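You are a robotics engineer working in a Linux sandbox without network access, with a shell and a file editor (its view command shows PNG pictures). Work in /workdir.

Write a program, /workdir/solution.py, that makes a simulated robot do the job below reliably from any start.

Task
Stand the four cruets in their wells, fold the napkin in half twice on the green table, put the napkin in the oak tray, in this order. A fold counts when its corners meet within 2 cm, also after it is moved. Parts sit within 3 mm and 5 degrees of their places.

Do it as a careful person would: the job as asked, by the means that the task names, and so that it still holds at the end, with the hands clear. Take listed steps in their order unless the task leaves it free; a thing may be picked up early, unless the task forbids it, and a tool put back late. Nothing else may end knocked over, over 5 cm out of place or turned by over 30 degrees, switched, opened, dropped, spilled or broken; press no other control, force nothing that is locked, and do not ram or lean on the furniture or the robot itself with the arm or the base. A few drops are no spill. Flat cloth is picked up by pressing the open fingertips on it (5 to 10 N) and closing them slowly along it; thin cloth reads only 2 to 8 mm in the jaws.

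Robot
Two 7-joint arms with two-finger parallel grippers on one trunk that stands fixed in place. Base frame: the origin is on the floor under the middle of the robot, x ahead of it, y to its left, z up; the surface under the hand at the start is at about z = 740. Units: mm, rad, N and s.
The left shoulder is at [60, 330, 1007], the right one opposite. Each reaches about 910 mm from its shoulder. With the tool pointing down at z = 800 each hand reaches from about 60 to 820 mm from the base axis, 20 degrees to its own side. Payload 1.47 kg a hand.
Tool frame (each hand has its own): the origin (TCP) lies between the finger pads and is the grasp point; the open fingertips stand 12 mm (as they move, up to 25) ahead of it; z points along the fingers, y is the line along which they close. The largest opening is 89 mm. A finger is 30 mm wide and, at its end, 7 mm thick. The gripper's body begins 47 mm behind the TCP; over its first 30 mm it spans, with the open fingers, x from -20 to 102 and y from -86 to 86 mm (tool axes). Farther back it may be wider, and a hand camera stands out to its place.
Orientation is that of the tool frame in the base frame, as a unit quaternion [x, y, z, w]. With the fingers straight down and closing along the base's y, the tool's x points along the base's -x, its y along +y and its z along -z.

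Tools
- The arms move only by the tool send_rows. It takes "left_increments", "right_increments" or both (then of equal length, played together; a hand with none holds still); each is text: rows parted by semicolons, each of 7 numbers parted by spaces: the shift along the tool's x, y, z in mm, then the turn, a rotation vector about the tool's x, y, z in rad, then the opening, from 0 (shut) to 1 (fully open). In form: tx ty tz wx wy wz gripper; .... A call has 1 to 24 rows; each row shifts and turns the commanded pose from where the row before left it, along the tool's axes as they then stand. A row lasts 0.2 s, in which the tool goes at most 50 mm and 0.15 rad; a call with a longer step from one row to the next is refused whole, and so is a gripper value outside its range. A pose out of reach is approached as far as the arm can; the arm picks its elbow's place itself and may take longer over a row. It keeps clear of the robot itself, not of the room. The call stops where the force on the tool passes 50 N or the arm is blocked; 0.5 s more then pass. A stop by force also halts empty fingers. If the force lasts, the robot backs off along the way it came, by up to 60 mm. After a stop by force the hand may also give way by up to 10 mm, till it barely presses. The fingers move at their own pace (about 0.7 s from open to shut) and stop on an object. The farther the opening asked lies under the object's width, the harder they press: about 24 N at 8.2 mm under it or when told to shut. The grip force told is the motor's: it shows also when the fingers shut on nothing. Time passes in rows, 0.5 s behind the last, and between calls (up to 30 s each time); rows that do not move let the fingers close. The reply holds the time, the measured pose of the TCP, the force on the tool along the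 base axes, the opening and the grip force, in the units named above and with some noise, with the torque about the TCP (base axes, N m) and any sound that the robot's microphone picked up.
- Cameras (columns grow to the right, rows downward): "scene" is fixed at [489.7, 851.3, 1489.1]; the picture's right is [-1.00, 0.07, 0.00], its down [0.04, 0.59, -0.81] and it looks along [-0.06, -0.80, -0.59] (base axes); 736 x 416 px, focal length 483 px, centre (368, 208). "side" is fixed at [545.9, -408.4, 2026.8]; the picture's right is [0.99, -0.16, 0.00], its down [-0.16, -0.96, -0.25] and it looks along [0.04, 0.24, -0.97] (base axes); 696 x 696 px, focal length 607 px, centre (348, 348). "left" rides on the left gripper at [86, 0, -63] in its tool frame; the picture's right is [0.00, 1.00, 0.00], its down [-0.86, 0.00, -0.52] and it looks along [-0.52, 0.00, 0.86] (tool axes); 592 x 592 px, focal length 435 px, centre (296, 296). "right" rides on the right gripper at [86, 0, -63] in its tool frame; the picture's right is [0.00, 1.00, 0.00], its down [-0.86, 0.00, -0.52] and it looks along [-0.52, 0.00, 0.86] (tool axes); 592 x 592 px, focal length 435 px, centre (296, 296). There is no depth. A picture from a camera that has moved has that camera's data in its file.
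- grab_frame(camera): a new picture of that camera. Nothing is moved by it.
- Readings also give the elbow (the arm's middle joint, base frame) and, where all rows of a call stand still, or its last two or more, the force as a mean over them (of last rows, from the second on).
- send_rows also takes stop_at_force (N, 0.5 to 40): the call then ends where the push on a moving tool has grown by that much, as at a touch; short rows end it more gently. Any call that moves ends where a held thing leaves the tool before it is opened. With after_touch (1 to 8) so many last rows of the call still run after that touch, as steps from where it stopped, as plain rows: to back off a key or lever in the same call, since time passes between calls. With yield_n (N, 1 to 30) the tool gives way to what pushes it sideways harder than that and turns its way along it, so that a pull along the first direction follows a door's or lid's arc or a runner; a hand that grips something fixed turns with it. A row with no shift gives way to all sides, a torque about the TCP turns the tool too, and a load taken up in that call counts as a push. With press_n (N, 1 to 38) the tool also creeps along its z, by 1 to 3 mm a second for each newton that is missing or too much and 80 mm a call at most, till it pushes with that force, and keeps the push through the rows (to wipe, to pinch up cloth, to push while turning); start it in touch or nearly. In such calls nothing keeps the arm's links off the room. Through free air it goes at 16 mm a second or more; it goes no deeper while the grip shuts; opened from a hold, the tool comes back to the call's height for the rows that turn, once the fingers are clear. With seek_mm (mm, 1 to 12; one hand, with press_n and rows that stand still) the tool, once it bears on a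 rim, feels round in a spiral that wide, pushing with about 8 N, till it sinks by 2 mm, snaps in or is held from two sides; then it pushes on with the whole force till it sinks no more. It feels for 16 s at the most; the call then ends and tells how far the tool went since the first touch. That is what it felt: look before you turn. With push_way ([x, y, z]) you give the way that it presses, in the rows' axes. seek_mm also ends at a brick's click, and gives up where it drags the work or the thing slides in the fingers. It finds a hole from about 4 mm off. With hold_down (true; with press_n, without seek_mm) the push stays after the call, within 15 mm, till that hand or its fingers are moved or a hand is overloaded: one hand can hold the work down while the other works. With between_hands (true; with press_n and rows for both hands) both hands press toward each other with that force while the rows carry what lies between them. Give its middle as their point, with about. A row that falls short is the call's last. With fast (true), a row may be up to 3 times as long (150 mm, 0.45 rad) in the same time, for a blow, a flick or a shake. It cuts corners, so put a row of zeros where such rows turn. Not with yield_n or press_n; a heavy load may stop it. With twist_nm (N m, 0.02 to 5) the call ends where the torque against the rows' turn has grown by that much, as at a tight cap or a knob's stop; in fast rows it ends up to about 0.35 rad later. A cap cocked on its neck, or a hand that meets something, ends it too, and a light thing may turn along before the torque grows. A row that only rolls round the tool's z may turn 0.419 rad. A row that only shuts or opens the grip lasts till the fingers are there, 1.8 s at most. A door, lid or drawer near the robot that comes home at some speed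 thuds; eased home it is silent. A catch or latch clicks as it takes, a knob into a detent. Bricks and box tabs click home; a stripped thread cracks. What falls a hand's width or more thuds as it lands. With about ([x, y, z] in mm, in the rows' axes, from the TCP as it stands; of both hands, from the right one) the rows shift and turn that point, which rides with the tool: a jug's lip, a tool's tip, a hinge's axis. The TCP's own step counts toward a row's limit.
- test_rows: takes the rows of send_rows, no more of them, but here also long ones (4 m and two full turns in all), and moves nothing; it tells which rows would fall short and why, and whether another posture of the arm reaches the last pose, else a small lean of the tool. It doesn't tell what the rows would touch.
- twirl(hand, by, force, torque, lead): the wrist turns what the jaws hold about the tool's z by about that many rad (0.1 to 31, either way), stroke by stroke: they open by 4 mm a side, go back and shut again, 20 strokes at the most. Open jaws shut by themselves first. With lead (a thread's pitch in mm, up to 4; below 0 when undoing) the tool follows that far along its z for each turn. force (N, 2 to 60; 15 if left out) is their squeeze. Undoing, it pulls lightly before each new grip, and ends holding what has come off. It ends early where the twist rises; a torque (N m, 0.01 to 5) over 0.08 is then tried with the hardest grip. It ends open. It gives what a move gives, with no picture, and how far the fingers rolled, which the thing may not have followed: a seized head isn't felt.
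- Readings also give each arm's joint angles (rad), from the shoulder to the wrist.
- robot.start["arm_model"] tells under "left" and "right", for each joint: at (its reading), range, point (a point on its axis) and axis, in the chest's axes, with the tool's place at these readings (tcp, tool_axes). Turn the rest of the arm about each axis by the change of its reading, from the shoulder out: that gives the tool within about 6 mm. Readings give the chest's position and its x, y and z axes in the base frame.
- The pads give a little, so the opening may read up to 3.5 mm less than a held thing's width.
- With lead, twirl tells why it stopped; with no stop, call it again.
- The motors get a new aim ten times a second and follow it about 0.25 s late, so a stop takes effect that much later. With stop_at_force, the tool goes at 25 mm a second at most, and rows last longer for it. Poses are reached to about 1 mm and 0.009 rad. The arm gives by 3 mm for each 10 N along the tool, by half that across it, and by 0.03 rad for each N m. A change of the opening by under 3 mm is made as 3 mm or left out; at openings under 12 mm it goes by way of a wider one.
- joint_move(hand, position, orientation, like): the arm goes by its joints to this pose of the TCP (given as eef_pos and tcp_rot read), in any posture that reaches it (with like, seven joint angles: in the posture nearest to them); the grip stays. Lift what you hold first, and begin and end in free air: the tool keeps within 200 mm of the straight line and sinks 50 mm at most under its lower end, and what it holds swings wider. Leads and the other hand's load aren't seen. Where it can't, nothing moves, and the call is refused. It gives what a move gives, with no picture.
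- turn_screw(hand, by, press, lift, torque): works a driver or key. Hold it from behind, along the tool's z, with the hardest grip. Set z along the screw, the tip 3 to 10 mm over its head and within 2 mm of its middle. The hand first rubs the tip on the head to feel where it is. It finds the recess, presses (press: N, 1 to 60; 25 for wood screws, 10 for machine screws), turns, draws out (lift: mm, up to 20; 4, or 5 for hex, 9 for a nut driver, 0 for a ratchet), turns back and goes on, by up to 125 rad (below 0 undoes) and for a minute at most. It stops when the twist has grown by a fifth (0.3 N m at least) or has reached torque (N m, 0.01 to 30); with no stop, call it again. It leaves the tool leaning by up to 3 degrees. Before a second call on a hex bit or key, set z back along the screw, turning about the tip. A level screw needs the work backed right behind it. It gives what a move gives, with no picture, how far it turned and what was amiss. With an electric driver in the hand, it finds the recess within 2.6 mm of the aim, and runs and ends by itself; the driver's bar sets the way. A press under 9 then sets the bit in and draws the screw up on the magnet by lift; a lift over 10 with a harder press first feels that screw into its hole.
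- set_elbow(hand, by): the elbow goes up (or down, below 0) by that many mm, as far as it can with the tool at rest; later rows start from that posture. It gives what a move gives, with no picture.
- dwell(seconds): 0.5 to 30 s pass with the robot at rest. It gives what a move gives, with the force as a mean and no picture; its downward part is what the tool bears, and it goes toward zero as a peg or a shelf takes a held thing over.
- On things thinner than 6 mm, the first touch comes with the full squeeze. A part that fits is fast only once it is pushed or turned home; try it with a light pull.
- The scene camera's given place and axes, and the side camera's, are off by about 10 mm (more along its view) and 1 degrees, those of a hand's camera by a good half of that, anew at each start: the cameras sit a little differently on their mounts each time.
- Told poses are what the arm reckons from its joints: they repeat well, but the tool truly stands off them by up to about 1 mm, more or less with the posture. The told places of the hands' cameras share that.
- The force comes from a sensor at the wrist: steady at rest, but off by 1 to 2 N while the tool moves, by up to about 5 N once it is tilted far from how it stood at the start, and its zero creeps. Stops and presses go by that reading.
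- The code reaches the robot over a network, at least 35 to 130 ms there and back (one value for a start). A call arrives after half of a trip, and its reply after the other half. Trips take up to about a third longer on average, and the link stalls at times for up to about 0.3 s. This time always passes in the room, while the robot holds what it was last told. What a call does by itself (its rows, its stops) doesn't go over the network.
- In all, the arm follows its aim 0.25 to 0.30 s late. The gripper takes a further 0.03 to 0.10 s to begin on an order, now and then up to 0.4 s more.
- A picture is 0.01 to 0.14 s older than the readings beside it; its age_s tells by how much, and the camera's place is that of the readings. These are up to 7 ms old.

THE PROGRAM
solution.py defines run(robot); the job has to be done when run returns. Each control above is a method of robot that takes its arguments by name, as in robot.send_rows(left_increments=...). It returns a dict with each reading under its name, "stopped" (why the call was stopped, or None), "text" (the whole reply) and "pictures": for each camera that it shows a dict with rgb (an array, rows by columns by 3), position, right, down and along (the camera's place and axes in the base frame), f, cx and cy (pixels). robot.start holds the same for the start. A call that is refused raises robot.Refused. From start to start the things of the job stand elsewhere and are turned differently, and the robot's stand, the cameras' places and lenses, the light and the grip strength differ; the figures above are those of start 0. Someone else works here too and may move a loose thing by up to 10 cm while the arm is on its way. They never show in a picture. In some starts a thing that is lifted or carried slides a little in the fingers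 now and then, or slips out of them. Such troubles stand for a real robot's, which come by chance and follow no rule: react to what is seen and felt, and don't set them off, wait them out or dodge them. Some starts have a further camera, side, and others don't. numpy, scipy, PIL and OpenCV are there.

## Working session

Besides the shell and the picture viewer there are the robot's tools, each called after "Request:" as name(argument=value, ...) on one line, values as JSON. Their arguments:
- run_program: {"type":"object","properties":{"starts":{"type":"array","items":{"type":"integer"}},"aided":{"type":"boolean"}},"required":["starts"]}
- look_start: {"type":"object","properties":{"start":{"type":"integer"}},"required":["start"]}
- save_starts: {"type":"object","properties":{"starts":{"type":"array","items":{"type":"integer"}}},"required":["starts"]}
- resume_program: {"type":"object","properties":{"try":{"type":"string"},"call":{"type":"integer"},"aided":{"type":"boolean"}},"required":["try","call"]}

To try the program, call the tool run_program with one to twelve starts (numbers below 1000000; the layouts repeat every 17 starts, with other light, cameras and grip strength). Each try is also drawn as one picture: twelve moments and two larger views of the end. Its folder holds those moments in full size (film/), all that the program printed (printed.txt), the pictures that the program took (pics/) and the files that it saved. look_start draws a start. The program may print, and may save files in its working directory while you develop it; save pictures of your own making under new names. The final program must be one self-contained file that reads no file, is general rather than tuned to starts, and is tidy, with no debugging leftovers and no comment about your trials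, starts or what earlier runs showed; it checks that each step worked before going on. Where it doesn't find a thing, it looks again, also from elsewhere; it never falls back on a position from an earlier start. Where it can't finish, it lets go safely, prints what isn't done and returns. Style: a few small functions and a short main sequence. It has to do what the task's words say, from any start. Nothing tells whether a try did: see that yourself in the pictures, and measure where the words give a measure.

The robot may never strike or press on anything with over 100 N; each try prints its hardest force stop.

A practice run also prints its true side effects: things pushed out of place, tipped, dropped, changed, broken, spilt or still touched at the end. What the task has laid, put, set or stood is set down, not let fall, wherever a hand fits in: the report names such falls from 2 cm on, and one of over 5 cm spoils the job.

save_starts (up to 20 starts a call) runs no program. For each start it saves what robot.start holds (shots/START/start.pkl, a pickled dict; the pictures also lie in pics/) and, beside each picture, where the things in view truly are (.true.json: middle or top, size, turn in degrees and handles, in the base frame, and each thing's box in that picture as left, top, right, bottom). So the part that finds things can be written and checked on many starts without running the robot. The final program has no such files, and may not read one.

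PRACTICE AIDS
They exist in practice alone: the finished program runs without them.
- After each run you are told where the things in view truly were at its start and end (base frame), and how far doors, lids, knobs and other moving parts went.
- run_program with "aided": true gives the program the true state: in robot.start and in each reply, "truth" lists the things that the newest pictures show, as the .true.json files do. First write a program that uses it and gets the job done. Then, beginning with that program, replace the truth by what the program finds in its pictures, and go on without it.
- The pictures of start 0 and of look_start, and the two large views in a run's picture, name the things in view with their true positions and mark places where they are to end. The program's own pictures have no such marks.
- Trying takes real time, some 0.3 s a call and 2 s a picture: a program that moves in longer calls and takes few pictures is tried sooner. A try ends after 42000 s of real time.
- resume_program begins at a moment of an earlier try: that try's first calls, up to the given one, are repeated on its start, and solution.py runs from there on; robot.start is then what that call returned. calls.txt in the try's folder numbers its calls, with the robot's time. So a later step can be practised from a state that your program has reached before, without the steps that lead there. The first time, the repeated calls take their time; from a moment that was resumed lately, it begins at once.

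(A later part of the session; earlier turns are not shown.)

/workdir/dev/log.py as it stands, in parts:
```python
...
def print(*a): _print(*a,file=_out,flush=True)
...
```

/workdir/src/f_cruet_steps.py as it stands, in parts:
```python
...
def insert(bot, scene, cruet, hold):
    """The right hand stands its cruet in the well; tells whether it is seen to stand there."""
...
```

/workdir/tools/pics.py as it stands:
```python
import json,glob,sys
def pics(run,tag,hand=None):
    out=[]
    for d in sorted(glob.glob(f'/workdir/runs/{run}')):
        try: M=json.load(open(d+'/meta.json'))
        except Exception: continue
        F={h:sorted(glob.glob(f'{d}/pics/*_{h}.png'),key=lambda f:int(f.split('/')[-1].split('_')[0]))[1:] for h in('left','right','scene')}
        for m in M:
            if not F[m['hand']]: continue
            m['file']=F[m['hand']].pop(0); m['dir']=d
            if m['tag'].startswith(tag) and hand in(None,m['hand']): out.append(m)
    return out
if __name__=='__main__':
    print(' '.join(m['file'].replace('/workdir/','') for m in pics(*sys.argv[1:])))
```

View /workdir/v/a.png

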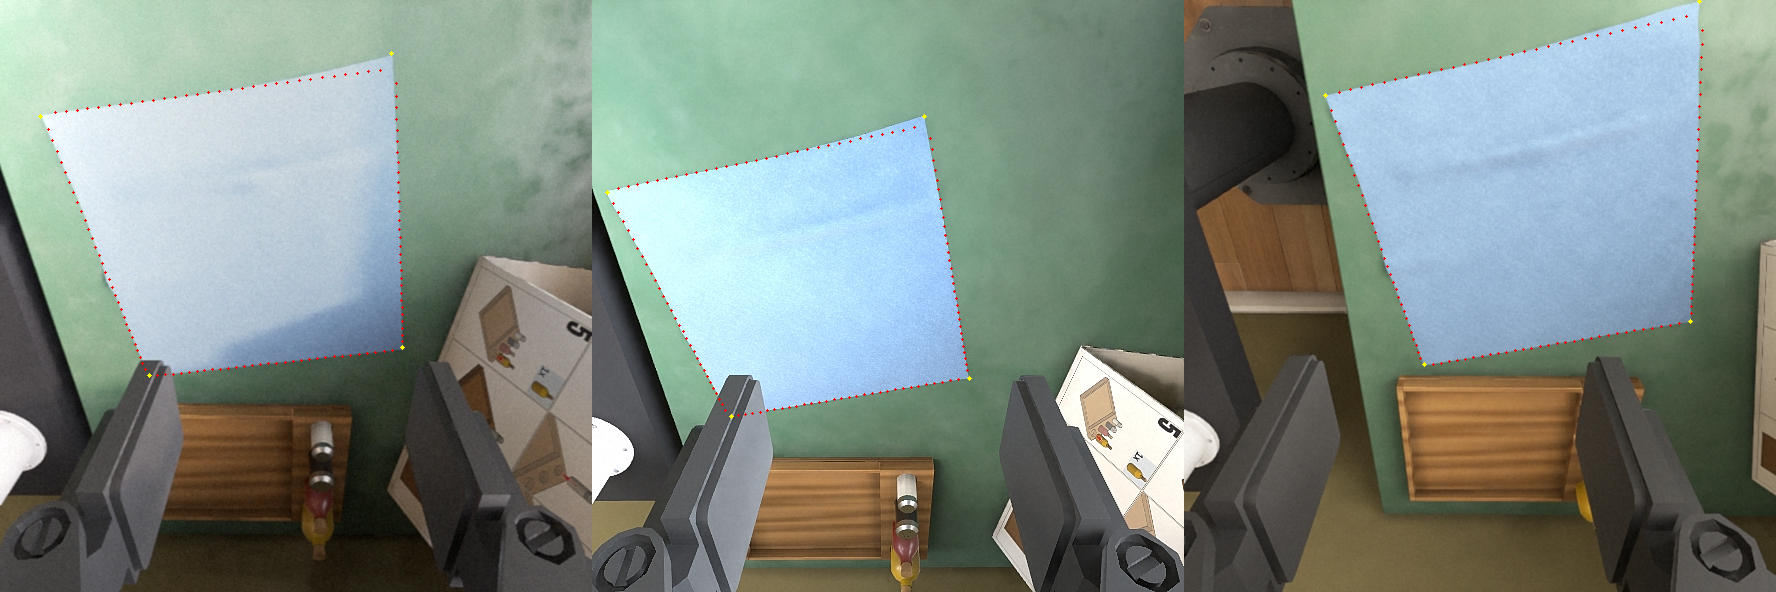

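Request:
run_program(starts=[2006,2007,2008,2009,2010,2011,2012,2013,2014,2015,2016,2018], aided=true)

```text
start 2006: the program ran to its end; ended at 224 s after 119 calls; force stops 0; side effects: none; picture: runs/013_start2006/film.png
truly, at the start (base frame, mm): salt shaker middle [670.0, 241.0, 771.0], turned 95.0 degrees; pepper shaker middle [401.0, 217.0, 773.0], turned 11.0 degrees; vinegar cruet middle [487.0, 240.0, 785.0], turned -128.0 degrees; oil cruet middle [587.0, 194.0, 785.0], turned 138.0 degrees; napkin middle [531.0, -85.0, 741.0], its own corners [[723.0, -226.0, 741.0], [671.0, 106.0, 741.0], [339.0, 54.0, 741.0], [387.0, -273.0, 741.0]], 100% lying open; green table top [695.0, -133.0, 740.0], turned 90.0 degrees; oak tray top [474.0, -430.0, 748.0], turned 90.0 degrees; oak tray middle [510.0, -430.0, 752.0], turned -90.0 degrees; tray leaflet middle [906.0, -317.0, 873.0], turned -104.0 degrees
truly, at the end (base frame, mm): salt shaker middle [472.0, 119.0, 771.0], turned 76.0 degrees; pepper shaker middle [401.0, 217.0, 773.0], turned 11.0 degrees; vinegar cruet middle [487.0, 240.0, 785.0], turned -128.0 degrees; oil cruet middle [587.0, 194.0, 785.0], turned 138.0 degrees; napkin middle [531.0, -85.0, 741.0], its own corners [[723.0, -226.0, 741.0], [671.0, 106.0, 741.0], [339.0, 54.0, 741.0], [387.0, -273.0, 741.0]], 100% lying open; green table top [695.0, -133.0, 740.0], turned 90.0 degrees; oak tray top [474.0, -430.0, 748.0], turned 90.0 degrees

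start 2007: the program did not end by itself; ended at 37 s after 21 calls; force stops 0; side effects: none; picture: runs/013_start2007/film.png
truly, at the start (base frame, mm): salt shaker middle [371.0, 152.0, 771.0], turned -142.0 degrees; pepper shaker middle [664.0, 115.0, 773.0], turned 132.0 degrees; vinegar cruet middle [674.0, 187.0, 785.0], turned 78.0 degrees; oil cruet middle [439.0, 161.0, 785.0], turned 8.0 degrees; napkin middle [467.0, -134.0, 741.0], its own corners [[650.0, -287.0, 741.0], [619.0, 48.0, 741.0], [284.0, 17.0, 741.0], [312.0, -313.0, 741.0]], 100% lying open; green table top [645.0, -183.0, 740.0], turned 90.0 degrees; oak tray top [424.0, -480.0, 748.0], turned 90.0 degrees; oak tray middle [460.0, -480.0, 752.0], turned -90.0 degrees
truly, at the end (base frame, mm): salt shaker middle [371.0, 152.0, 771.0], turned -142.0 degrees; pepper shaker middle [664.0, 115.0, 773.0], turned 132.0 degrees; vinegar cruet middle [674.0, 187.0, 785.0], turned 78.0 degrees; oil cruet middle [439.0, 161.0, 785.0], turned 8.0 degrees; napkin middle [467.0, -134.0, 741.0], its own corners [[650.0, -287.0, 741.0], [619.0, 48.0, 741.0], [284.0, 17.0, 741.0], [312.0, -313.0, 741.0]], 100% lying open; green table top [645.0, -183.0, 740.0], turned 90.0 degrees; oak tray top [424.0, -480.0, 748.0], turned 90.0 degrees; oak tray middle [460.0, -480.0, 752.0], turned -90.0 degrees

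start 2008: the program ran to its end; ended at 179 s after 89 calls; force stops 0; side effects: none; picture: runs/013_start2008/film.png
truly, at the start (base frame, mm): salt shaker middle [296.0, 328.0, 771.0], turned -48.0 degrees; pepper shaker middle [296.0, 390.0, 773.0], turned -177.0 degrees; vinegar cruet middle [480.0, 376.0, 785.0], turned 64.0 degrees; oil cruet middle [706.0, 302.0, 785.0], turned 84.0 degrees; napkin middle [445.0, 82.0, 741.0], its own corners [[636.0, -60.0, 741.0], [586.0, 272.0, 741.0], [254.0, 222.0, 741.0], [300.0, -106.0, 741.0]], 100% lying open; green table top [595.0, 17.0, 740.0], turned 90.0 degrees; oak tray top [374.0, -280.0, 748.0], turned 90.0 degrees; oak tray middle [410.0, -280.0, 752.0], turned -90.0 degrees; tray leaflet middle [816.0, -183.0, 873.0], turned -99.0 degrees
truly, at the end (base frame, mm): salt shaker middle [533.0, -175.0, 779.0], turned -79.0 degrees; pepper shaker middle [296.0, 390.0, 773.0], turned -177.0 degrees; vinegar cruet middle [480.0, 376.0, 785.0], turned 64.0 degrees; oil cruet middle [706.0, 302.0, 785.0], turned 84.0 degrees; napkin middle [445.0, 82.0, 741.0], its own corners [[636.0, -60.0, 741.0], [586.0, 272.0, 741.0], [254.0, 222.0, 741.0], [300.0, -106.0, 741.0]], 100% lying open; green table top [595.0, 17.0, 740.0], turned 90.0 degrees; oak tray top [375.0, -273.0, 748.0], turned 90.0 degrees; tray leaflet middle [848.0, -190.0, 873.0], turned -106.0 degrees; oak tray middle [411.0, -273.0, 752.0], turned -90.0 degrees

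start 2009: the program ran to its end; ended at 332 s after 212 calls; force stops 0; side effects: none; picture: runs/013_start2009/film.png
truly, at the start (base frame, mm): salt shaker middle [350.0, 285.0, 771.0], turned 160.0 degrees; pepper shaker middle [638.0, 226.0, 773.0], turned -82.0 degrees; vinegar cruet middle [701.0, 211.0, 785.0], turned -20.0 degrees; oil cruet middle [471.0, 261.0, 785.0], turned -67.0 degrees; napkin middle [494.0, -27.0, 741.0], its own corners [[690.0, -162.0, 741.0], [627.0, 168.0, 741.0], [298.0, 106.0, 741.0], [356.0, -219.0, 741.0]], 100% lying open; green table top [695.0, -83.0, 740.0], turned 90.0 degrees; oak tray top [474.0, -380.0, 748.0], turned 90.0 degrees; oak tray middle [510.0, -380.0, 752.0], turned -90.0 degrees
truly, at the end (base frame, mm): salt shaker middle [567.0, -57.0, 779.0], turned -170.0 degrees; pepper shaker middle [596.0, -103.0, 781.0], turned -69.0 degrees; vinegar cruet middle [487.0, 10.0, 761.0], turned -168.0 degrees; oil cruet middle [665.0, -213.0, 793.0], turned -47.0 degrees; napkin middle [416.0, 69.0, 736.0], its own corners [[635.0, 0.0, 741.0], [479.0, 296.0, 741.0], [281.0, 135.0, 635.0], [347.0, -159.0, 741.0]], 90% lying open; green table top [695.0, -83.0, 740.0], turned 90.0 degrees; oak tray top [486.0, -220.0, 748.0], turned 122.0 degrees; oak tray middle [516.0, -201.0, 752.0], turned -58.0 degrees; tray leaflet middle [867.0, -306.0, 873.0], turned -92.0 degrees

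start 2010: the program ran to its end; ended at 10 s after 8 calls; force stops 0; side effects: none; picture: runs/013_start2010/film.png
truly, at the start (base frame, mm): salt shaker middle [575.0, 254.0, 771.0], turned 114.0 degrees; pepper shaker middle [456.0, 369.0, 773.0], turned 58.0 degrees; vinegar cruet middle [427.0, 229.0, 785.0], turned -125.0 degrees; oil cruet middle [605.0, 356.0, 785.0], turned -62.0 degrees; napkin middle [563.0, 6.0, 741.0], its own corners [[766.0, -120.0, 741.0], [689.0, 205.0, 741.0], [362.0, 130.0, 741.0], [435.0, -193.0, 741.0]], 100% lying open; green table top [745.0, -33.0, 740.0], turned 90.0 degrees; oak tray top [524.0, -330.0, 748.0], turned 90.0 degrees; oak tray middle [560.0, -330.0, 752.0], turned -90.0 degrees
truly, at the end (base frame, mm): salt shaker middle [575.0, 254.0, 771.0], turned 114.0 degrees; pepper shaker middle [456.0, 369.0, 773.0], turned 58.0 degrees; vinegar cruet middle [427.0, 229.0, 785.0], turned -125.0 degrees; oil cruet middle [605.0, 356.0, 785.0], turned -62.0 degrees; napkin middle [563.0, 6.0, 741.0], its own corners [[766.0, -120.0, 741.0], [689.0, 205.0, 741.0], [362.0, 130.0, 741.0], [435.0, -193.0, 741.0]], 100% lying open; green table top [745.0, -33.0, 740.0], turned 90.0 degrees; oak tray top [524.0, -330.0, 748.0], turned 90.0 degrees; oak tray middle [560.0, -330.0, 752.0], turned -90.0 degrees

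start 2011: the program ran to its end; ended at 219 s after 139 calls; force stops 0; side effects: none; picture: runs/013_start2011/film.png
truly, at the start (base frame, mm): salt shaker middle [573.0, 268.0, 771.0], turned 22.0 degrees; pepper shaker middle [443.0, 366.0, 773.0], turned 58.0 degrees; vinegar cruet middle [382.0, 187.0, 785.0], turned 175.0 degrees; oil cruet middle [310.0, 232.0, 785.0], turned -35.0 degrees; napkin middle [445.0, -18.0, 741.0], its own corners [[636.0, -160.0, 741.0], [586.0, 172.0, 741.0], [254.0, 122.0, 741.0], [300.0, -206.0, 741.0]], 100% lying open; green table top [595.0, -83.0, 740.0], turned 90.0 degrees; oak tray top [374.0, -380.0, 748.0], turned 90.0 degrees; oak tray middle [410.0, -380.0, 752.0], turned -90.0 degrees
truly, at the end (base frame, mm): salt shaker middle [557.0, -377.0, 783.0], turned -1.0 degrees; pepper shaker middle [548.0, -431.0, 785.0], turned 22.0 degrees; vinegar cruet middle [512.0, -487.0, 796.0], turned -98.0 degrees; oil cruet middle [500.0, -533.0, 795.0], turned -5.0 degrees; napkin middle [445.0, -18.0, 741.0], its own corners [[636.0, -160.0, 741.0], [586.0, 173.0, 741.0], [254.0, 122.0, 741.0], [300.0, -206.0, 741.0]], 100% lying open; green table top [595.0, -83.0, 740.0], turned 90.0 degrees; oak tray top [383.0, -431.0, 748.0], turned 78.0 degrees; oak tray middle [419.0, -438.0, 752.0], turned -102.0 degrees; tray leaflet middle [770.0, -247.0, 873.0], turned -98.0 degrees

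start 2012: the program ran to its end; ended at 147 s after 88 calls; force stops 0; side effects: none; picture: runs/013_start2012/film.png
truly, at the start (base frame, mm): salt shaker middle [663.0, 227.0, 771.0], turned 57.0 degrees; pepper shaker middle [487.0, 255.0, 773.0], turned 172.0 degrees; vinegar cruet middle [361.0, 366.0, 785.0], turned -7.0 degrees; oil cruet middle [251.0, 401.0, 785.0], turned -129.0 degrees; napkin middle [408.0, 55.0, 741.0], its own corners [[592.0, -96.0, 741.0], [558.0, 238.0, 741.0], [224.0, 204.0, 741.0], [254.0, -125.0, 741.0]], 100% lying open; green table top [595.0, -33.0, 740.0], turned 90.0 degrees; oak tray top [374.0, -330.0, 748.0], turned 90.0 degrees; oak tray middle [410.0, -330.0, 752.0], turned -90.0 degrees
truly, at the end (base frame, mm): salt shaker middle [515.0, -251.0, 778.0], turned 156.0 degrees; pepper shaker middle [487.0, 255.0, 773.0], turned 172.0 degrees; vinegar cruet middle [361.0, 366.0, 785.0], turned -7.0 degrees; oil cruet middle [251.0, 401.0, 785.0], turned -129.0 degrees; napkin middle [408.0, 56.0, 741.0], its own corners [[592.0, -96.0, 741.0], [558.0, 239.0, 741.0], [224.0, 204.0, 741.0], [254.0, -125.0, 741.0]], 100% lying open; green table top [595.0, -33.0, 740.0], turned 90.0 degrees; oak tray top [374.0, -330.0, 748.0], turned 90.0 degrees; oak tray middle [410.0, -330.0, 752.0], turned -90.0 degrees; tray leaflet middle [780.0, -297.0, 873.0], turned -95.0 degrees

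start 2013: the program ran to its end; ended at 244 s after 145 calls; force stops 0; side effects: none; picture: runs/013_start2013/film.png
truly, at the start (base frame, mm): salt shaker middle [503.0, 254.0, 771.0], turned 40.0 degrees; pepper shaker middle [486.0, 147.0, 773.0], turned 158.0 degrees; vinegar cruet middle [672.0, 227.0, 785.0], turned -104.0 degrees; oil cruet middle [411.0, 114.0, 785.0], turned 61.0 degrees; napkin middle [595.0, -68.0, 741.0], its own corners [[786.0, -210.0, 741.0], [736.0, 123.0, 741.0], [404.0, 72.0, 741.0], [450.0, -255.0, 741.0]], 100% lying open; green table top [745.0, -133.0, 740.0], turned 90.0 degrees; oak tray top [524.0, -430.0, 748.0], turned 90.0 degrees; oak tray middle [560.0, -430.0, 752.0], turned -90.0 degrees
truly, at the end (base frame, mm): salt shaker middle [696.0, -335.0, 779.0], turned 32.0 degrees; pepper shaker middle [695.0, -396.0, 785.0], turned -145.0 degrees; vinegar cruet middle [672.0, 227.0, 785.0], turned -104.0 degrees; oil cruet middle [411.0, 114.0, 785.0], turned 61.0 degrees; napkin middle [663.0, -200.0, 746.0], its own corners [[798.0, -329.0, 741.0], [782.0, -73.0, 741.0], [652.0, -47.0, 741.0], [470.0, -290.0, 741.0]], 64% lying open; green table top [745.0, -133.0, 740.0], turned 90.0 degrees; oak tray top [537.0, -426.0, 748.0], turned 88.0 degrees; oak tray middle [573.0, -427.0, 752.0], turned -92.0 degrees; tray leaflet middle [917.0, -282.0, 873.0], turned -94.0 degrees

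start 2014: the program did not end by itself; ended at 38 s after 22 calls; force stops 0; side effects: none; picture: runs/013_start2014/film.png
truly, at the start (base frame, mm): salt shaker middle [315.0, 330.0, 771.0], turned -113.0 degrees; pepper shaker middle [484.0, 406.0, 773.0], turned 5.0 degrees; vinegar cruet middle [437.0, 273.0, 785.0], turned 61.0 degrees; oil cruet middle [549.0, 379.0, 785.0], turned -164.0 degrees; napkin middle [428.0, 4.0, 741.0], its own corners [[613.0, -146.0, 741.0], [577.0, 188.0, 741.0], [243.0, 152.0, 741.0], [275.0, -177.0, 741.0]], 100% lying open; green table top [595.0, -33.0, 740.0], turned 90.0 degrees; oak tray top [374.0, -330.0, 748.0], turned 90.0 degrees; oak tray middle [410.0, -330.0, 752.0], turned -90.0 degrees
truly, at the end (base frame, mm): salt shaker middle [315.0, 330.0, 771.0], turned -113.0 degrees; pepper shaker middle [484.0, 406.0, 773.0], turned 5.0 degrees; vinegar cruet middle [437.0, 273.0, 785.0], turned 61.0 degrees; oil cruet middle [549.0, 379.0, 785.0], turned -164.0 degrees; napkin middle [428.0, 4.0, 741.0], its own corners [[613.0, -146.0, 741.0], [577.0, 188.0, 741.0], [243.0, 152.0, 741.0], [275.0, -177.0, 741.0]], 100% lying open; green table top [595.0, -33.0, 740.0], turned 90.0 degrees; oak tray top [374.0, -330.0, 748.0], turned 90.0 degrees; oak tray middle [410.0, -330.0, 752.0], turned -90.0 degrees; tray leaflet middle [802.0, -276.0, 873.0], turned -79.0 degrees

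start 2015: the program ran to its end; ended at 350 s after 227 calls; force stops 6, the hardest at 154 N; side effects: none; picture: runs/013_start2015/film.png
truly, at the start (base frame, mm): salt shaker middle [593.0, 268.0, 771.0], turned 111.0 degrees; pepper shaker middle [343.0, 316.0, 773.0], turned -168.0 degrees; vinegar cruet middle [490.0, 387.0, 785.0], turned 0.0 degrees; oil cruet middle [766.0, 340.0, 785.0], turned -51.0 degrees; napkin middle [447.0, 63.0, 741.0], its own corners [[642.0, -75.0, 741.0], [583.0, 256.0, 741.0], [254.0, 198.0, 741.0], [307.0, -129.0, 741.0]], 100% lying open; green table top [645.0, -33.0, 740.0], turned 90.0 degrees; oak tray top [424.0, -330.0, 748.0], turned 90.0 degrees; oak tray middle [460.0, -330.0, 752.0], turned -90.0 degrees
truly, at the end (base frame, mm): salt shaker middle [542.0, 34.0, 779.0], turned 125.0 degrees; pepper shaker middle [571.0, -14.0, 781.0], turned 179.0 degrees; vinegar cruet middle [486.0, -199.0, 793.0], turned -24.0 degrees; oil cruet middle [640.0, -122.0, 793.0], turned -50.0 degrees; napkin middle [393.0, 156.0, 739.0], its own corners [[613.0, 87.0, 741.0], [456.0, 384.0, 741.0], [229.0, 218.0, 666.0], [329.0, -72.0, 741.0]], 95% lying open; green table top [645.0, -33.0, 740.0], turned 90.0 degrees; oak tray top [462.0, -132.0, 748.0], turned 122.0 degrees; oak tray middle [492.0, -113.0, 752.0], turned -58.0 degrees; tray leaflet middle [850.0, -193.0, 873.0], turned -98.0 degrees

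start 2016: the program ran to its end; ended at 340 s after 193 calls; force stops 0; side effects: tt tray is still touched; picture: runs/013_start2016/film.png
truly, at the start (base frame, mm): salt shaker middle [468.0, 98.0, 772.0], turned -145.0 degrees; pepper shaker middle [372.0, 79.0, 774.0], turned -16.0 degrees; vinegar cruet middle [440.0, 207.0, 785.0], turned 92.0 degrees; oil cruet middle [516.0, 232.0, 785.0], turned -21.0 degrees; napkin middle [410.0, -77.0, 742.0], its own corners [[610.0, -204.0, 741.0], [540.0, 114.0, 741.0], [213.0, 50.0, 741.0], [278.0, -273.0, 741.0]], 98% lying open; green table top [595.0, -183.0, 740.0], turned 90.0 degrees; oak tray top [374.0, -480.0, 748.0], turned 90.0 degrees; oak tray middle [410.0, -480.0, 752.0], turned -90.0 degrees
truly, at the end (base frame, mm): salt shaker middle [307.0, 10.0, 779.0], turned -41.0 degrees; pepper shaker middle [346.0, -8.0, 786.0], turned 45.0 degrees; vinegar cruet middle [393.0, -75.0, 785.0], turned 39.0 degrees; oil cruet middle [470.0, -80.0, 793.0], turned 43.0 degrees; napkin middle [285.0, 67.0, 741.0], its own corners [[396.0, 7.0, 741.0], [426.0, 217.0, 741.0], [203.0, 163.0, 642.0], [209.0, -115.0, 741.0]], 50% lying open; green table top [595.0, -183.0, 740.0], turned 90.0 degrees; oak tray top [318.0, -174.0, 748.0], turned 151.0 degrees; oak tray middle [335.0, -142.0, 752.0], turned -29.0 degrees

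start 2018: the program ran to its end; ended at 272 s after 171 calls; force stops 0; side effects: none; picture: runs/013_start2018/film.png
truly, at the start (base frame, mm): salt shaker middle [403.0, 198.0, 771.0], turned -10.0 degrees; pepper shaker middle [772.0, 210.0, 773.0], turned -160.0 degrees; vinegar cruet middle [435.0, 279.0, 785.0], turned -93.0 degrees; oil cruet middle [553.0, 280.0, 785.0], turned 90.0 degrees; napkin middle [595.0, -18.0, 741.0], its own corners [[786.0, -160.0, 741.0], [736.0, 173.0, 741.0], [404.0, 122.0, 741.0], [450.0, -205.0, 741.0]], 100% lying open; green table top [745.0, -83.0, 740.0], turned 90.0 degrees; oak tray top [524.0, -380.0, 748.0], turned 90.0 degrees; oak tray middle [560.0, -380.0, 752.0], turned -90.0 degrees
truly, at the end (base frame, mm): salt shaker middle [681.0, -282.0, 779.0], turned -36.0 degrees; pepper shaker middle [680.0, -337.0, 781.0], turned 111.0 degrees; vinegar cruet middle [674.0, -407.0, 780.0], turned 31.0 degrees; oil cruet middle [681.0, -465.0, 793.0], turned 78.0 degrees; napkin middle [595.0, -18.0, 741.0], its own corners [[786.0, -160.0, 741.0], [736.0, 173.0, 741.0], [404.0, 122.0, 741.0], [450.0, -205.0, 741.0]], 100% lying open; green table top [745.0, -83.0, 740.0], turned 90.0 degrees; oak tray top [524.0, -380.0, 748.0], turned 90.0 degrees; oak tray middle [560.0, -380.0, 752.0], turned -90.0 degrees
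```

```bash
cd /workdir && for s in 2006 2007 2010 2014; do echo "== $s"; cut -c1-200 runs/013_start$s/log.txt | head -24; tail -3 runs/013_start$s/printed.txt | cut -c1-300; done
```

```text
== 2006
3 t4 find_tray [ 508.2 -431.1   -0.7] [-1.8 -1.1 -0.7]
16 t23 measure_tray [ 510.6 -430.1    0.2] [ 0.6 -0.1  0.2] [ 0.2  1.7  5.  -5.7 -8.3 13.2]
22 t35 note_cruets ('sal', [672.0, 241.0]) ('pep', [400.0, 218.0]) ('vin', [487.0, 241.0]) ('oil', [589.0, 193.0])
22 t35 survey_cruets [  5.5  -1.5 -11.3  -3.1  12.2   5.3] ('sal', [2.3, 0.2]) ('pep', [-1.0, 0.6]) ('vin', [-0.1, 0.7]) ('oil', [1.7, -0.6])
31 t72 take sal left [ 0.3 -0.  50.3] [668.9 240.6 790.3] 27.7 [670. 240. 740.] 0
36 t82 relay [470. 120. 740.] [470.2 119.2 790.2]
43 t92 take sal right None [469.3 119.9 989.2] 54.0 [472. 119. 740.] 0
46 t99 note_cruets ('sal', [471.0, 118.0])
52 t108 take sal right None [470.9 118.  989.6] 54.0 [472. 119. 740.] 0
55 t114 note_cruets ('sal', [471.0, 118.0])
61 t124 take sal right None [470.1 117.2 989.4] 54.0 [472. 119. 740.] 0
64 t130 note_cruets ('sal', [471.0, 119.0])
70 t141 take sal right None [471.6 119.3 989.3] 54.0 [472. 119. 740.] 0
73 t147 note_cruets ('sal', [471.0, 118.0])
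79 t158 take sal right None [470.2 118.9 990.8] 54.0 [472. 119. 740.] 0
82 t164 note_cruets ('sal', [471.0, 118.0])
88 t173 take sal right None [470.  117.6 989.2] 54.0 [472. 119. 740.] 0
91 t179 note_cruets ('sal', [471.0, 118.0])
97 t190 take sal right None [471.6 118.8 989.6] 54.0 [472. 119. 740.] 0
100 t195 note_cruets ('sal', [471.0, 118.0])
106 t205 take sal right None [470.5 117.8 989.3] 54.0 [472. 119. 740.] 0
109 t211 note_cruets ('sal', [471.0, 118.0])
115 t220 take sal right None [470.5 118.5 989.8] 54.0 [472. 119. 740.] 0
Stopped: the salt shaker could not be brought to its well. Not done: stand the cruets in their wells; fold the napkin in half; fold it in half again; put it in the tray.
== 2007
2 t3 find_tray [ 463.5 -492.1    0.1] [  3.5 -12.1   0.1]
15 t22 measure_tray [ 460.5 -479.9   -0. ] [ 0.5  0.1 -0. ] [-0.8 -9.9 -1.2  1.8 -0.7 -0.6]
== 2010
3 t6 find_tray [ 561.6 -323.6   -0.5] [ 1.6  6.4 -0.5]
  # 4 REFUSED joint_move it found no way there; nothing moved
Stopped: it found no way there; nothing moved. Not done: stand the cruets in their wells; fold the napkin in half; fold it in half again; put it in the tray.
END real 30 t 9.7 TRUE pairs 339 335 all 475 top 752 [[766, -120], [689, 205], [362, 130], [435, -193]]
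== 2014
3 t6 find_tray [ 411.3 -330.2   -1.9] [ 1.3 -0.2 -1.9]
16 t25 measure_tray [ 409.9 -329.4    0.1] [-0.1  0.6  0.1] [  1.4  -1.3 -12.9  -6.7  13.4  -3. ]
```

```bash
cd /workdir && for s in 2009 2018; do echo "== $s"; cut -c1-180 runs/013_start$s/log.txt | head -70; done
```

```text
== 2009
2 t3 find_tray [ 505.6 -376.8    0.2] [-4.4  3.2  0.2]
15 t22 measure_tray [ 509.9 -381.1    0.1] [-0.1 -1.1  0.1] [ 2.   1.3 -1.5  2.3 -2.  -1.3]
21 t37 note_cruets ('sal', [350.0, 286.0]) ('pep', [639.0, 225.0]) ('vin', [702.0, 210.0]) ('oil', [471.0, 261.0])
21 t37 survey_cruets [-3.6 -6.4  2.9  7.3 -2.7 -2.9] ('sal', [0.2, 0.7]) ('pep', [0.8, -0.7]) ('vin', [1.3, -0.8]) ('oil', [0.0, -0.1])
31 t72 take sal right [-0.7  0.3 50.2] [351.2 284.2 790.2] 28.0 [351. 285. 740.] 0
39 t86 sink True lead [  0.4  -0.8 -49.8] z 0.5 xy [ 0.  -0.6] el [243.1, -131.0, 1131.0]
42 t88 stands_in sal
42 t88 insert sal True [  0.   0. -16.] 0
51 t100 take pep left [ 0.4  0.5 49.7] [639.5 225.  789.7] 34.0 [639. 225. 740.] 0
56 t108 relay [570. 100. 740.] [569.6 100.1 790.2]
67 t125 take pep right [-1.1  0.3 50.9] [570.1  96.7 790.9] 33.6 [570.  98. 740.] 1
75 t138 sink True lead [  0.4  -1.  -51. ] z -0.1 xy [-0.2 -0.8] el [260.0, -149.0, 1134.0]
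78 t141 stands_in pep
78 t141 insert pep True [  0.   1. -16.] 0
87 t152 take vin left [ 0.3  0.9 50.5] [702.2 210.8 790.5] 40.4 [701.  211.  740.8] 0
92 t160 relay [570. 100. 740.] [570.6 100.3 790.9]
103 t176 take vin right [-0.4 -0.3 50.3] [569.5  99.2 790.3] 40.4 [570.  100.  740.8] 0
111 t188 sink True lead [  0.1  -0.3 -49.9] z 0.1 xy [1. 0.] el [283.1, -172.0, 1126.0]
114 t191 stands_in vin
114 t191 insert vin True [  1.    1.  -16.2] 0
123 t203 take oil left [-0.6  0.9 50.7] [472.2 260.1 790.7] 47.2 [471.  260.  740.8] 0
128 t209 relay [370. 210. 740.] [370.7 209.2 790.9]
139 t225 take oil right [-1.1  0.4 50.3] [368.8 209.4 790.3] 47.2 [369.  210.  740.8] 0
147 t239 sink True lead [  0.6  -1.  -50.3] z 0.3 xy [-0.  -1.1] el [307.0, -199.9, 1111.9]
150 t241 stands_in oil
150 t241 insert oil True [  0.   -1.  -16.2] 0
153 t244 find_tray [ 510.1 -381.6    0.2] [ 0.1 -1.6  0.2]
153 t244 stands_in sal True
153 t244 stands_in pep True
153 t244 stands_in vin False
153 t244 stands_in oil True
155 t246 note_cruets ('vin', None)
157 t251 note_cruets ('vin', None)
159 t256 note_cruets ('vin', None)
162 t261 note_cruets ('vin', None)
164 t265 note_cruets ('vin', [633.0, -478.0])
171 t275 take vin right None [ 632.1 -462.2  914.6] 67.6 [ 622.  -417.   750.8] 34
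174 t277 take vin right None [ 632.6 -478.1  869.2] 67.6 [ 622.  -417.   750.8] 34
178 t280 take vin right None [ 614.2 -434.3  869.9] 67.6 [ 622.  -417.   750.8] 34
188 t291 take vin right [ 1.3  0.5 48.1] [ 623.7 -429.1  796.1] 43.2 [ 623.  -416.   750.8] 32
195 t302 find_tray [ 515.5 -202.4   31.9] [-0.5 -1.4 -0.1]
199 t306 find_tray [ 516.2 -202.2   32. ] [ 0.2 -1.2  0. ]
203 t311 find_tray [ 516.2 -202.2   32. ] [ 0.2 -1.2 -0. ]
207 t316 find_tray [ 516.2 -202.4   32. ] [ 0.2 -1.4 -0. ]
  # 210 329.8 ['let_go'] ['stopped in row 9 (right hand): the force on the tool changed by as much as was asked; the commanded pose now l']
Stopped: the vinegar cruet does not go into its well. Not done: stand the cruets in their wells; fold the napkin in half; fold it in half again; put it in the tray.
END real 1209 t 332.1 TRUE pairs 329 276 all 474 top 748 [[635, 0], [479, 296], [281, 135], [347, -159]]
== 2018
3 t7 find_tray [ 567.3 -379.8   -0.6] [ 7.3  0.2 -0.6]
16 t25 measure_tray [ 560.6 -379.9   -0. ] [ 0.6  0.1 -0. ] [ 0.   1.1  2.8 -8.2  7.8 -7.9]
  # 18 29.2 ['survey_cruets'] ['the right wrist leant on something, up to 24 N', 'stopped (right hand): the arm was blocked; the commanded pose is now the measured one']
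  # 19 31.3 ['survey_cruets'] ['the right wrist leant on something, up to 4 N']
  # 21 32.4 ['survey_cruets'] ['the right wrist leant on something, up to 4 N']
  # 22 33.7 ['survey_cruets'] ['the right wrist leant on something, up to 30 N', 'stopped (right hand): the arm was blocked (hand on something outside); the commanded pose is now t
  # 23 37.4 ['survey_cruets'] ['the right wrist leant on something, up to 12 N']
24 t37 note_cruets ('sal', [403.0, 199.0]) ('pep', [772.0, 209.0]) ('vin', [436.0, 280.0]) ('oil', [553.0, 280.0])
24 t37 survey_cruets [ 0.5 -1.9  5.9  5.1  8.5  5.4] ('sal', [0.1, 1.2]) ('pep', [0.2, -1.0]) ('vin', [0.8, 1.0]) ('oil', [0.1, -0.4])
  # 25 67.9 ['take:sal'] ['the right wrist leant on something, up to 12 N']
  # 26 70.8 ['take:sal'] ['the right wrist leant on something, up to 11 N']
34 t79 take sal right [-0.2  0.3 50.6] [403.4 198.3 790.6] 27.5 [403. 199. 740.] 0
42 t93 sink True lead [  0.3  -0.1 -50.2] z 0.2 xy [0.3 0.2] el [279.0, -141.0, 1077.0]
45 t96 stands_in sal
45 t96 insert sal True [  1.   0. -16.] 0
54 t107 take pep left [-18.    0.2  46.4] [771.1 209.5 789.7] 33.6 [772. 209. 741.] 0
59 t115 relay [490. 180. 740.] [490.4 179.6 789.1]
70 t129 take pep right [ 0.3 -0.3 50.6] [492.8 179.1 790.6] 33.9 [492. 180. 740.] 0
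78 t143 sink True lead [  0.4   0.8 -50.6] z -0.0 xy [-0.   0.1] el [295.1, -161.1, 1077.9]
81 t145 stands_in pep
81 t145 insert pep True [  0.   1. -16.] 0
90 t156 take vin left [ 1.5  1.2 50. ] [432.6 281.1 790. ] 40.8 [435.  279.  740.8] 0
95 t164 relay [490. 180. 740.] [489.6 179.9 790.2]
106 t179 take vin right [-0.4  0.4 50. ] [491.8 176.7 790. ] 40.8 [492.  177.  740.8] 0
114 t191 sink True lead [  0.4  -0.5 -49.9] z 0.0 xy [0.6 0.1] el [312.0, -186.9, 1073.9]
117 t193 stands_in vin
117 t193 insert vin True [  1.    1.  -16.2] 0
126 t204 take oil left [ 0.   0.2 49.8] [551.1 279.7 789.8] 47.7 [553.  280.  740.8] 0
131 t210 relay [490. 180. 740.] [490.2 179.9 790.2]
142 t227 take oil right [ 0.3  0.6 49.8] [492.5 179.1 789.8] 47.2 [492.  179.  740.8] 0
150 t241 sink True lead [  0.5   0.2 -54.6] z -2.2 xy [ 0.4 -1.3] el [331.9, -224.9, 1068.0]
153 t243 stands_in oil
153 t243 insert oil True [  1.    2.  -16.2] 0
156 t246 find_tray [ 561.7 -379.8    0. ] [1.7 0.2 0. ]
156 t246 stands_in sal True
156 t246 stands_in pep True
156 t246 stands_in vin False
156 t246 stands_in oil True
158 t249 note_cruets ('vin', None)
160 t255 note_cruets ('vin', None)
162 t259 note_cruets ('vin', None)
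165 t264 note_cruets ('vin', None)
167 t268 note_cruets ('vin', None)
Stopped: the vinegar cruet is not to be seen standing anywhere. Not done: stand the cruets in their wells; fold the napkin in half; fold it in half again; put it in the tray.
END real 953 t 272.3 TRUE pairs 339 336 all 475 top 752 [[786, -160], [736, 173], [404, 122], [450, -205]]
```

```bash
cd /workdir && sed -n 1,14p runs/013_start2018/all.txt | cut -c1-230; grep -n -E "^1(3[89]|4[0-9]|5[0-6]) " runs/013_start2018/all.txt | cut -c1-220; cat runs/013_start2010/all.txt | cut -c1-220; python3 - <<'E'
import sys; sys.path.insert(0,'tools')
from pics import pics
for r in ('013_start2018','013_start2009'):
  for m in pics(r,''):
    t=[t for t in m['truth'] if t['name'].startswith('vin')]
    if t and 110<m['call']<160: print(m['call'],m['file'].split('/')[-1],m['tag'][-22:],t[0]['centre'],t[0]['tilt'])
for m in pics('013_start2006','')[:15]: print(m['call'],m['file'].split('/')[-1],m['tag'][-22:],m['pos'])
E
```

```text
1 3.4 ['find_tray'] joint_move l [379.7, 560.1, 1019.4] F [0.1, 0.0, -0.1] gap 88.8 0.0 el [32, 314, 1303] q [-0.6, -0.3, -0.0, 2.2, -0.0, 1.2, -2.2]
2 6.8 ['find_tray'] joint_move r [484.9, -230.3, 1080.5] F [-0.3, 0.2, 0.1] gap 88.8 0.0 el [60, -247, 1293] q [-1.0, -0.3, 1.0, 1.9, 0.3, 1.5, -1.6]
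4 10.7 ['measure_tray'] joint_move r [687.6, -349.7, 930.2] F [-0.2, 0.3, 0.1] gap 88.8 0.1 el [298, -191, 1119] q [0.7, 1.2, -1.5, 1.3, 1.2, 1.7, -2.1]
5 11.5 ['measure_tray'] send_rows r [687.7, -352.2, 929.5] F [0.1, 0.2, 0.2] gap 88.8 0.1 el [299, -192, 1119] q [0.7, 1.2, -1.5, 1.3, 1.2, 1.7, -2.1]
7 14.7 ['measure_tray'] send_rows r [657.8, -380.9, 929.9] F [-0.1, 0.3, 0.0] gap 88.8 0.1 el [293, -174, 1107] q [0.8, 1.2, -1.7, 1.4, 1.3, 1.7, -0.7]
9 17.5 ['measure_tray'] send_rows r [687.0, -410.6, 929.3] F [-0.3, 0.1, 0.2] gap 88.8 0.1 el [320, -215, 1092] q [0.6, 1.3, -1.7, 1.2, 1.3, 1.8, 0.7]
11 19.1 ['measure_tray'] send_rows r [688.0, -351.2, 840.4] F [0.1, 0.2, 0.4] gap 88.8 0.0 el [304, -167, 1054] q [0.8, 1.4, -1.6, 1.4, 1.4, 1.6, 0.8]
13 22.1 ['measure_tray'] send_rows r [687.5, -380.3, 840.2] F [-0.2, 0.2, 0.1] gap 88.8 0.0 el [313, -182, 1061] q [0.7, 1.4, -1.6, 1.4, 1.4, 1.6, -0.8]
15 25.1 ['measure_tray'] send_rows r [687.6, -381.6, 840.6] F [-0.2, 0.1, 0.2] gap 88.8 0.1 el [311, -182, 1070] q [0.7, 1.3, -1.5, 1.4, 1.3, 1.6, -2.2]
17 27.3 ['survey_cruets'] send_rows r [687.2, -381.4, 915.0] F [0.4, 0.5, 0.3] gap 88.8 0.1 el [309, -196, 1100] q [0.7, 1.3, -1.6, 1.3, 1.3, 1.7, -2.2]
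18 29.2 ['survey_cruets'] joint_move r [626.2, -431.1, 865.8] F [0.2, 0.3, 0.0] gap 88.8 0.2 el [307, -300, 1169] q [0.3, 0.9, -1.0, 1.4, 1.1, 1.6, -2.1]
19 31.3 ['survey_cruets'] joint_move l [499.7, 99.5, 1120.1] F [-0.1, -0.2, -0.3] gap 88.8 0.1 el [128, 295, 1295] q [0.5, 0.1, 0.0, 1.5, 0.0, 1.6, -1.1]
21 32.4 ['survey_cruets'] send_rows r [626.4, -431.9, 915.9] F [-0.1, 1.3, -0.2] gap 88.8 0.1 el [297, -307, 1186] q [0.3, 0.8, -1.0, 1.4, 1.0, 1.7, -2.0]
22 33.7 ['survey_cruets'] joint_move r [624.1, -410.7, 926.2] F [-0.1, -0.1, -0.2] gap 88.8 0.1 el [285, -323, 1202] q [0.2, 0.7, -0.8, 1.4, 1.0, 1.7, -2.0]
104:138 223.9 ['take:oil'] send_rows r [492.2, 177.8, 789.7] F [-0.4, 0.7, 0.4] gap 73.9 0.0 el [180, -90, 1136] q [1.2, 1.0, -0.6, 1.2, 0.5, 1.1, -1.0]
105:140 224.8 ['take:oil'] send_rows r [492.6, 178.9, 789.6] F [-0.3, 0.4, 0.0] gap 73.9 0.0 el [180, -90, 1136] q [1.2, 1.0, -0.5, 1.2, 0.5, 1.1, -0.9]
106:141 226.8 ['take:oil'] send_rows r [492.5, 179.1, 789.8] F [0.0, 0.6, 0.3] gap 47.2 27.8 el [180, -90, 1136] q [1.2, 1.0, -0.5, 1.2, 0.5, 1.1, -0.9]
107:143 227.8 ['carry:oil'] send_rows r [491.8, 179.6, 815.6] F [-0.4, 0.9, -1.3] gap 47.2 28.3 el [179, -95, 1146] q [1.2, 0.9, -0.6, 1.2, 0.5, 1.1, -0.9]
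108:144 231.8 ['carry:oil'] send_rows r [680.4, -119.5, 815.1] F [-0.1, 0.8, -1.3] gap 47.2 27.2 el [270, -181, 1157] q [0.7, 0.9, -0.6, 1.3, 0.5, 1.1, -1.5]
109:145 233.7 ['insert:oil'] send_rows r [681.6, -120.8, 914.0] F [-0.2, 0.6, -2.1] gap 47.2 27.8 el [260, -198, 1183] q [0.7, 0.8, -0.6, 1.2, 0.4, 1.3, -1.5]
110:146 235.4 ['insert:oil'] joint_move r [681.2, -466.8, 905.0] F [-0.3, 0.4, -1.8] gap 47.2 27.6 el [325, -239, 1107] q [0.5, 1.2, -1.5, 1.3, 1.2, 1.6, -2.3]
111:148 236.8 ['sink'] send_rows r [679.8, -467.0, 832.8] F [-0.3, 0.8, 0.4] gap 47.2 27.8 el [329, -225, 1079] q [0.6, 1.3, -1.4, 1.4, 1.3, 1.5, -2.3]
112:149 237.5 ['sink'] send_rows r [679.7, -467.4, 832.4] F [-0.3, 0.7, -1.2] gap 47.2 27.8 el [329, -226, 1079] q [0.6, 1.3, -1.4, 1.4, 1.3, 1.5, -2.3]
113:150 240.8 ['sink'] send_rows r [680.4, -468.8, 800.4] F [-0.5, -0.4, 0.6] gap 47.2 27.5 el [331, -224, 1068] q [0.5, 1.3, -1.4, 1.4, 1.3, 1.4, -2.4]
114:151 241.8 ['insert:oil'] send_rows r [680.3, -467.7, 800.2] F [-0.4, 0.6, 0.3] gap 64.3 0.0 el [332, -224, 1068] q [0.5, 1.3, -1.4, 1.4, 1.3, 1.4, -2.4]
115:152 243.2 ['insert:oil'] send_rows r [679.5, -468.7, 915.0] F [-0.5, 0.8, 0.1] gap 64.3 0.0 el [323, -241, 1115] q [0.5, 1.2, -1.5, 1.3, 1.2, 1.6, -2.3]
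116:154 244.4 ['stand_cruets'] send_rows r [679.5, -468.8, 915.2] F [-0.5, 0.6, 0.4] gap 88.3 0.0 el [323, -241, 1115] q [0.5, 1.2, -1.5, 1.3, 1.2, 1.6, -2.3]
117:155 246.2 ['find_tray'] joint_move r [630.4, -280.2, 1080.2] F [-0.4, 0.7, 0.3] gap 88.3 0.0 el [214, -248, 1248] q [0.7, 0.5, -1.0, 1.2, 0.4, 1.6, -1.7]
1 2.3 ['find_tray'] joint_move l [379.7, 560.0, 1019.4] F [0.6, 0.0, 0.0] gap 88.8 0.1 el [31, 314, 1303] q [-0.6, -0.3, -0.0, 2.2, -0.0, 1.2, -2.2]
2 5.9 ['find_tray'] joint_move r [485.3, -230.2, 1080.1] F [-0.4, 0.1, -0.2] gap 88.8 0.1 el [59, -247, 1292] q [-1.0, -0.3, 1.0, 1.9, 0.3, 1.4, -1.6]
5 7.2 ['let_go'] send_rows l [380.0, 559.7, 1020.0] F [0.1, -0.1, 0.1] gap 88.8 0.1 el [32, 313, 1303] q [-0.6, -0.3, -0.0, 2.2, -0.0, 1.2, -2.2]
6 8.0 ['let_go'] send_rows l [380.0, 559.7, 1020.0] F [0.3, 0.0, 0.0] gap 88.8 0.2 el [32, 313, 1303] q [-0.6, -0.3, -0.0, 2.2, -0.0, 1.2, -2.2]
7 8.8 ['let_go'] send_rows r [485.2, -230.1, 1080.3] F [-0.2, 0.0, 0.1] gap 88.8 0.1 el [58, -248, 1293] q [-1.0, -0.3, 1.0, 1.9, 0.3, 1.4, -1.6]
8 9.7 ['let_go'] send_rows r [485.2, -230.1, 1080.3] F [-0.3, 0.1, -0.1] gap 88.8 0.2 el [58, -248, 1293] q [-1.0, -0.3, 1.0, 1.9, 0.3, 1.4, -1.6]
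111 133_right.png tand_cruets/insert:vin [681.0, -399.0, 900.0] 0
117 140_right.png tand_cruets/insert:vin [681.0, -398.0, 793.0] 0
120 143_left.png stand_cruets/take:oil [681.0, -398.0, 793.0] 0
123 146_left.png stand_cruets/take:oil [681.0, -398.0, 793.0] 0
126 150_left.png stand_cruets/take:oil [681.0, -398.0, 793.0] 0
136 161_right.png stand_cruets/take:oil [681.0, -398.0, 793.0] 0
139 164_right.png stand_cruets/take:oil [681.0, -398.0, 793.0] 0
142 168_right.png stand_cruets/take:oil [681.0, -398.0, 793.0] 0
147 173_right.png tand_cruets/insert:oil [677.0, -420.0, 795.0] 41
153 180_right.png tand_cruets/insert:oil [674.0, -407.0, 780.0] 97
156 183_right.png stand_cruets/find_tray [674.0, -407.0, 780.0] 97
158 185_left.png _cruets/find_cruet:vin [674.0, -407.0, 780.0] 97
114 137_right.png tand_cruets/insert:vin [631.0, -398.0, 793.0] 0
117 141_left.png stand_cruets/take:oil [631.0, -398.0, 793.0] 0
120 144_left.png stand_cruets/take:oil [631.0, -398.0, 793.0] 0
123 147_left.png stand_cruets/take:oil [631.0, -398.0, 793.0] 0
133 159_right.png stand_cruets/take:oil [631.0, -398.0, 793.0] 0
136 162_right.png stand_cruets/take:oil [631.0, -398.0, 793.0] 0
139 165_right.png stand_cruets/take:oil [631.0, -398.0, 793.0] 0
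144 171_right.png tand_cruets/insert:oil [622.0, -417.0, 796.0] 35
150 177_right.png tand_cruets/insert:oil [622.0, -417.0, 796.0] 34
153 181_right.png stand_cruets/find_tray [622.0, -417.0, 796.0] 34
155 183_left.png _cruets/find_cruet:vin [622.0, -417.0, 796.0] 34
157 185_left.png _cruets/find_cruet:vin [622.0, -417.0, 796.0] 34
159 188_left.png _cruets/find_cruet:vin [622.0, -417.0, 796.0] 34
3 003_right.png measure_tray/find_tray [484.6, -230.9, 1080.1]
6 007_right.png nd_cruets/measure_tray [628.4, -402.7, 929.8]
8 009_right.png nd_cruets/measure_tray [598.5, -431.9, 929.6]
10 012_right.png nd_cruets/measure_tray [627.7, -462.9, 930.1]
12 014_right.png nd_cruets/measure_tray [628.4, -403.1, 839.6]
14 016_right.png nd_cruets/measure_tray [628.0, -431.8, 840.3]
16 019_right.png nd_cruets/measure_tray [628.7, -433.3, 839.9]
20 024_left.png d_cruets/survey_cruets [499.9, 99.9, 1120.1]
22 027_left.png d_cruets/survey_cruets [500.1, 400.0, 1100.3]
25 031_left.png stand_cruets/take:sal [672.0, 242.3, 862.2]
28 035_left.png stand_cruets/take:sal [671.2, 240.6, 790.0]
31 038_left.png stand_cruets/take:sal [668.9, 240.6, 790.3]
41 051_right.png stand_cruets/take:sal [470.3, 119.6, 862.1]
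43 053_right.png stand_cruets/take:sal [469.3, 119.9, 989.2]
46 057_left.png _cruets/find_cruet:sal [500.2, 100.8, 1120.1]
```

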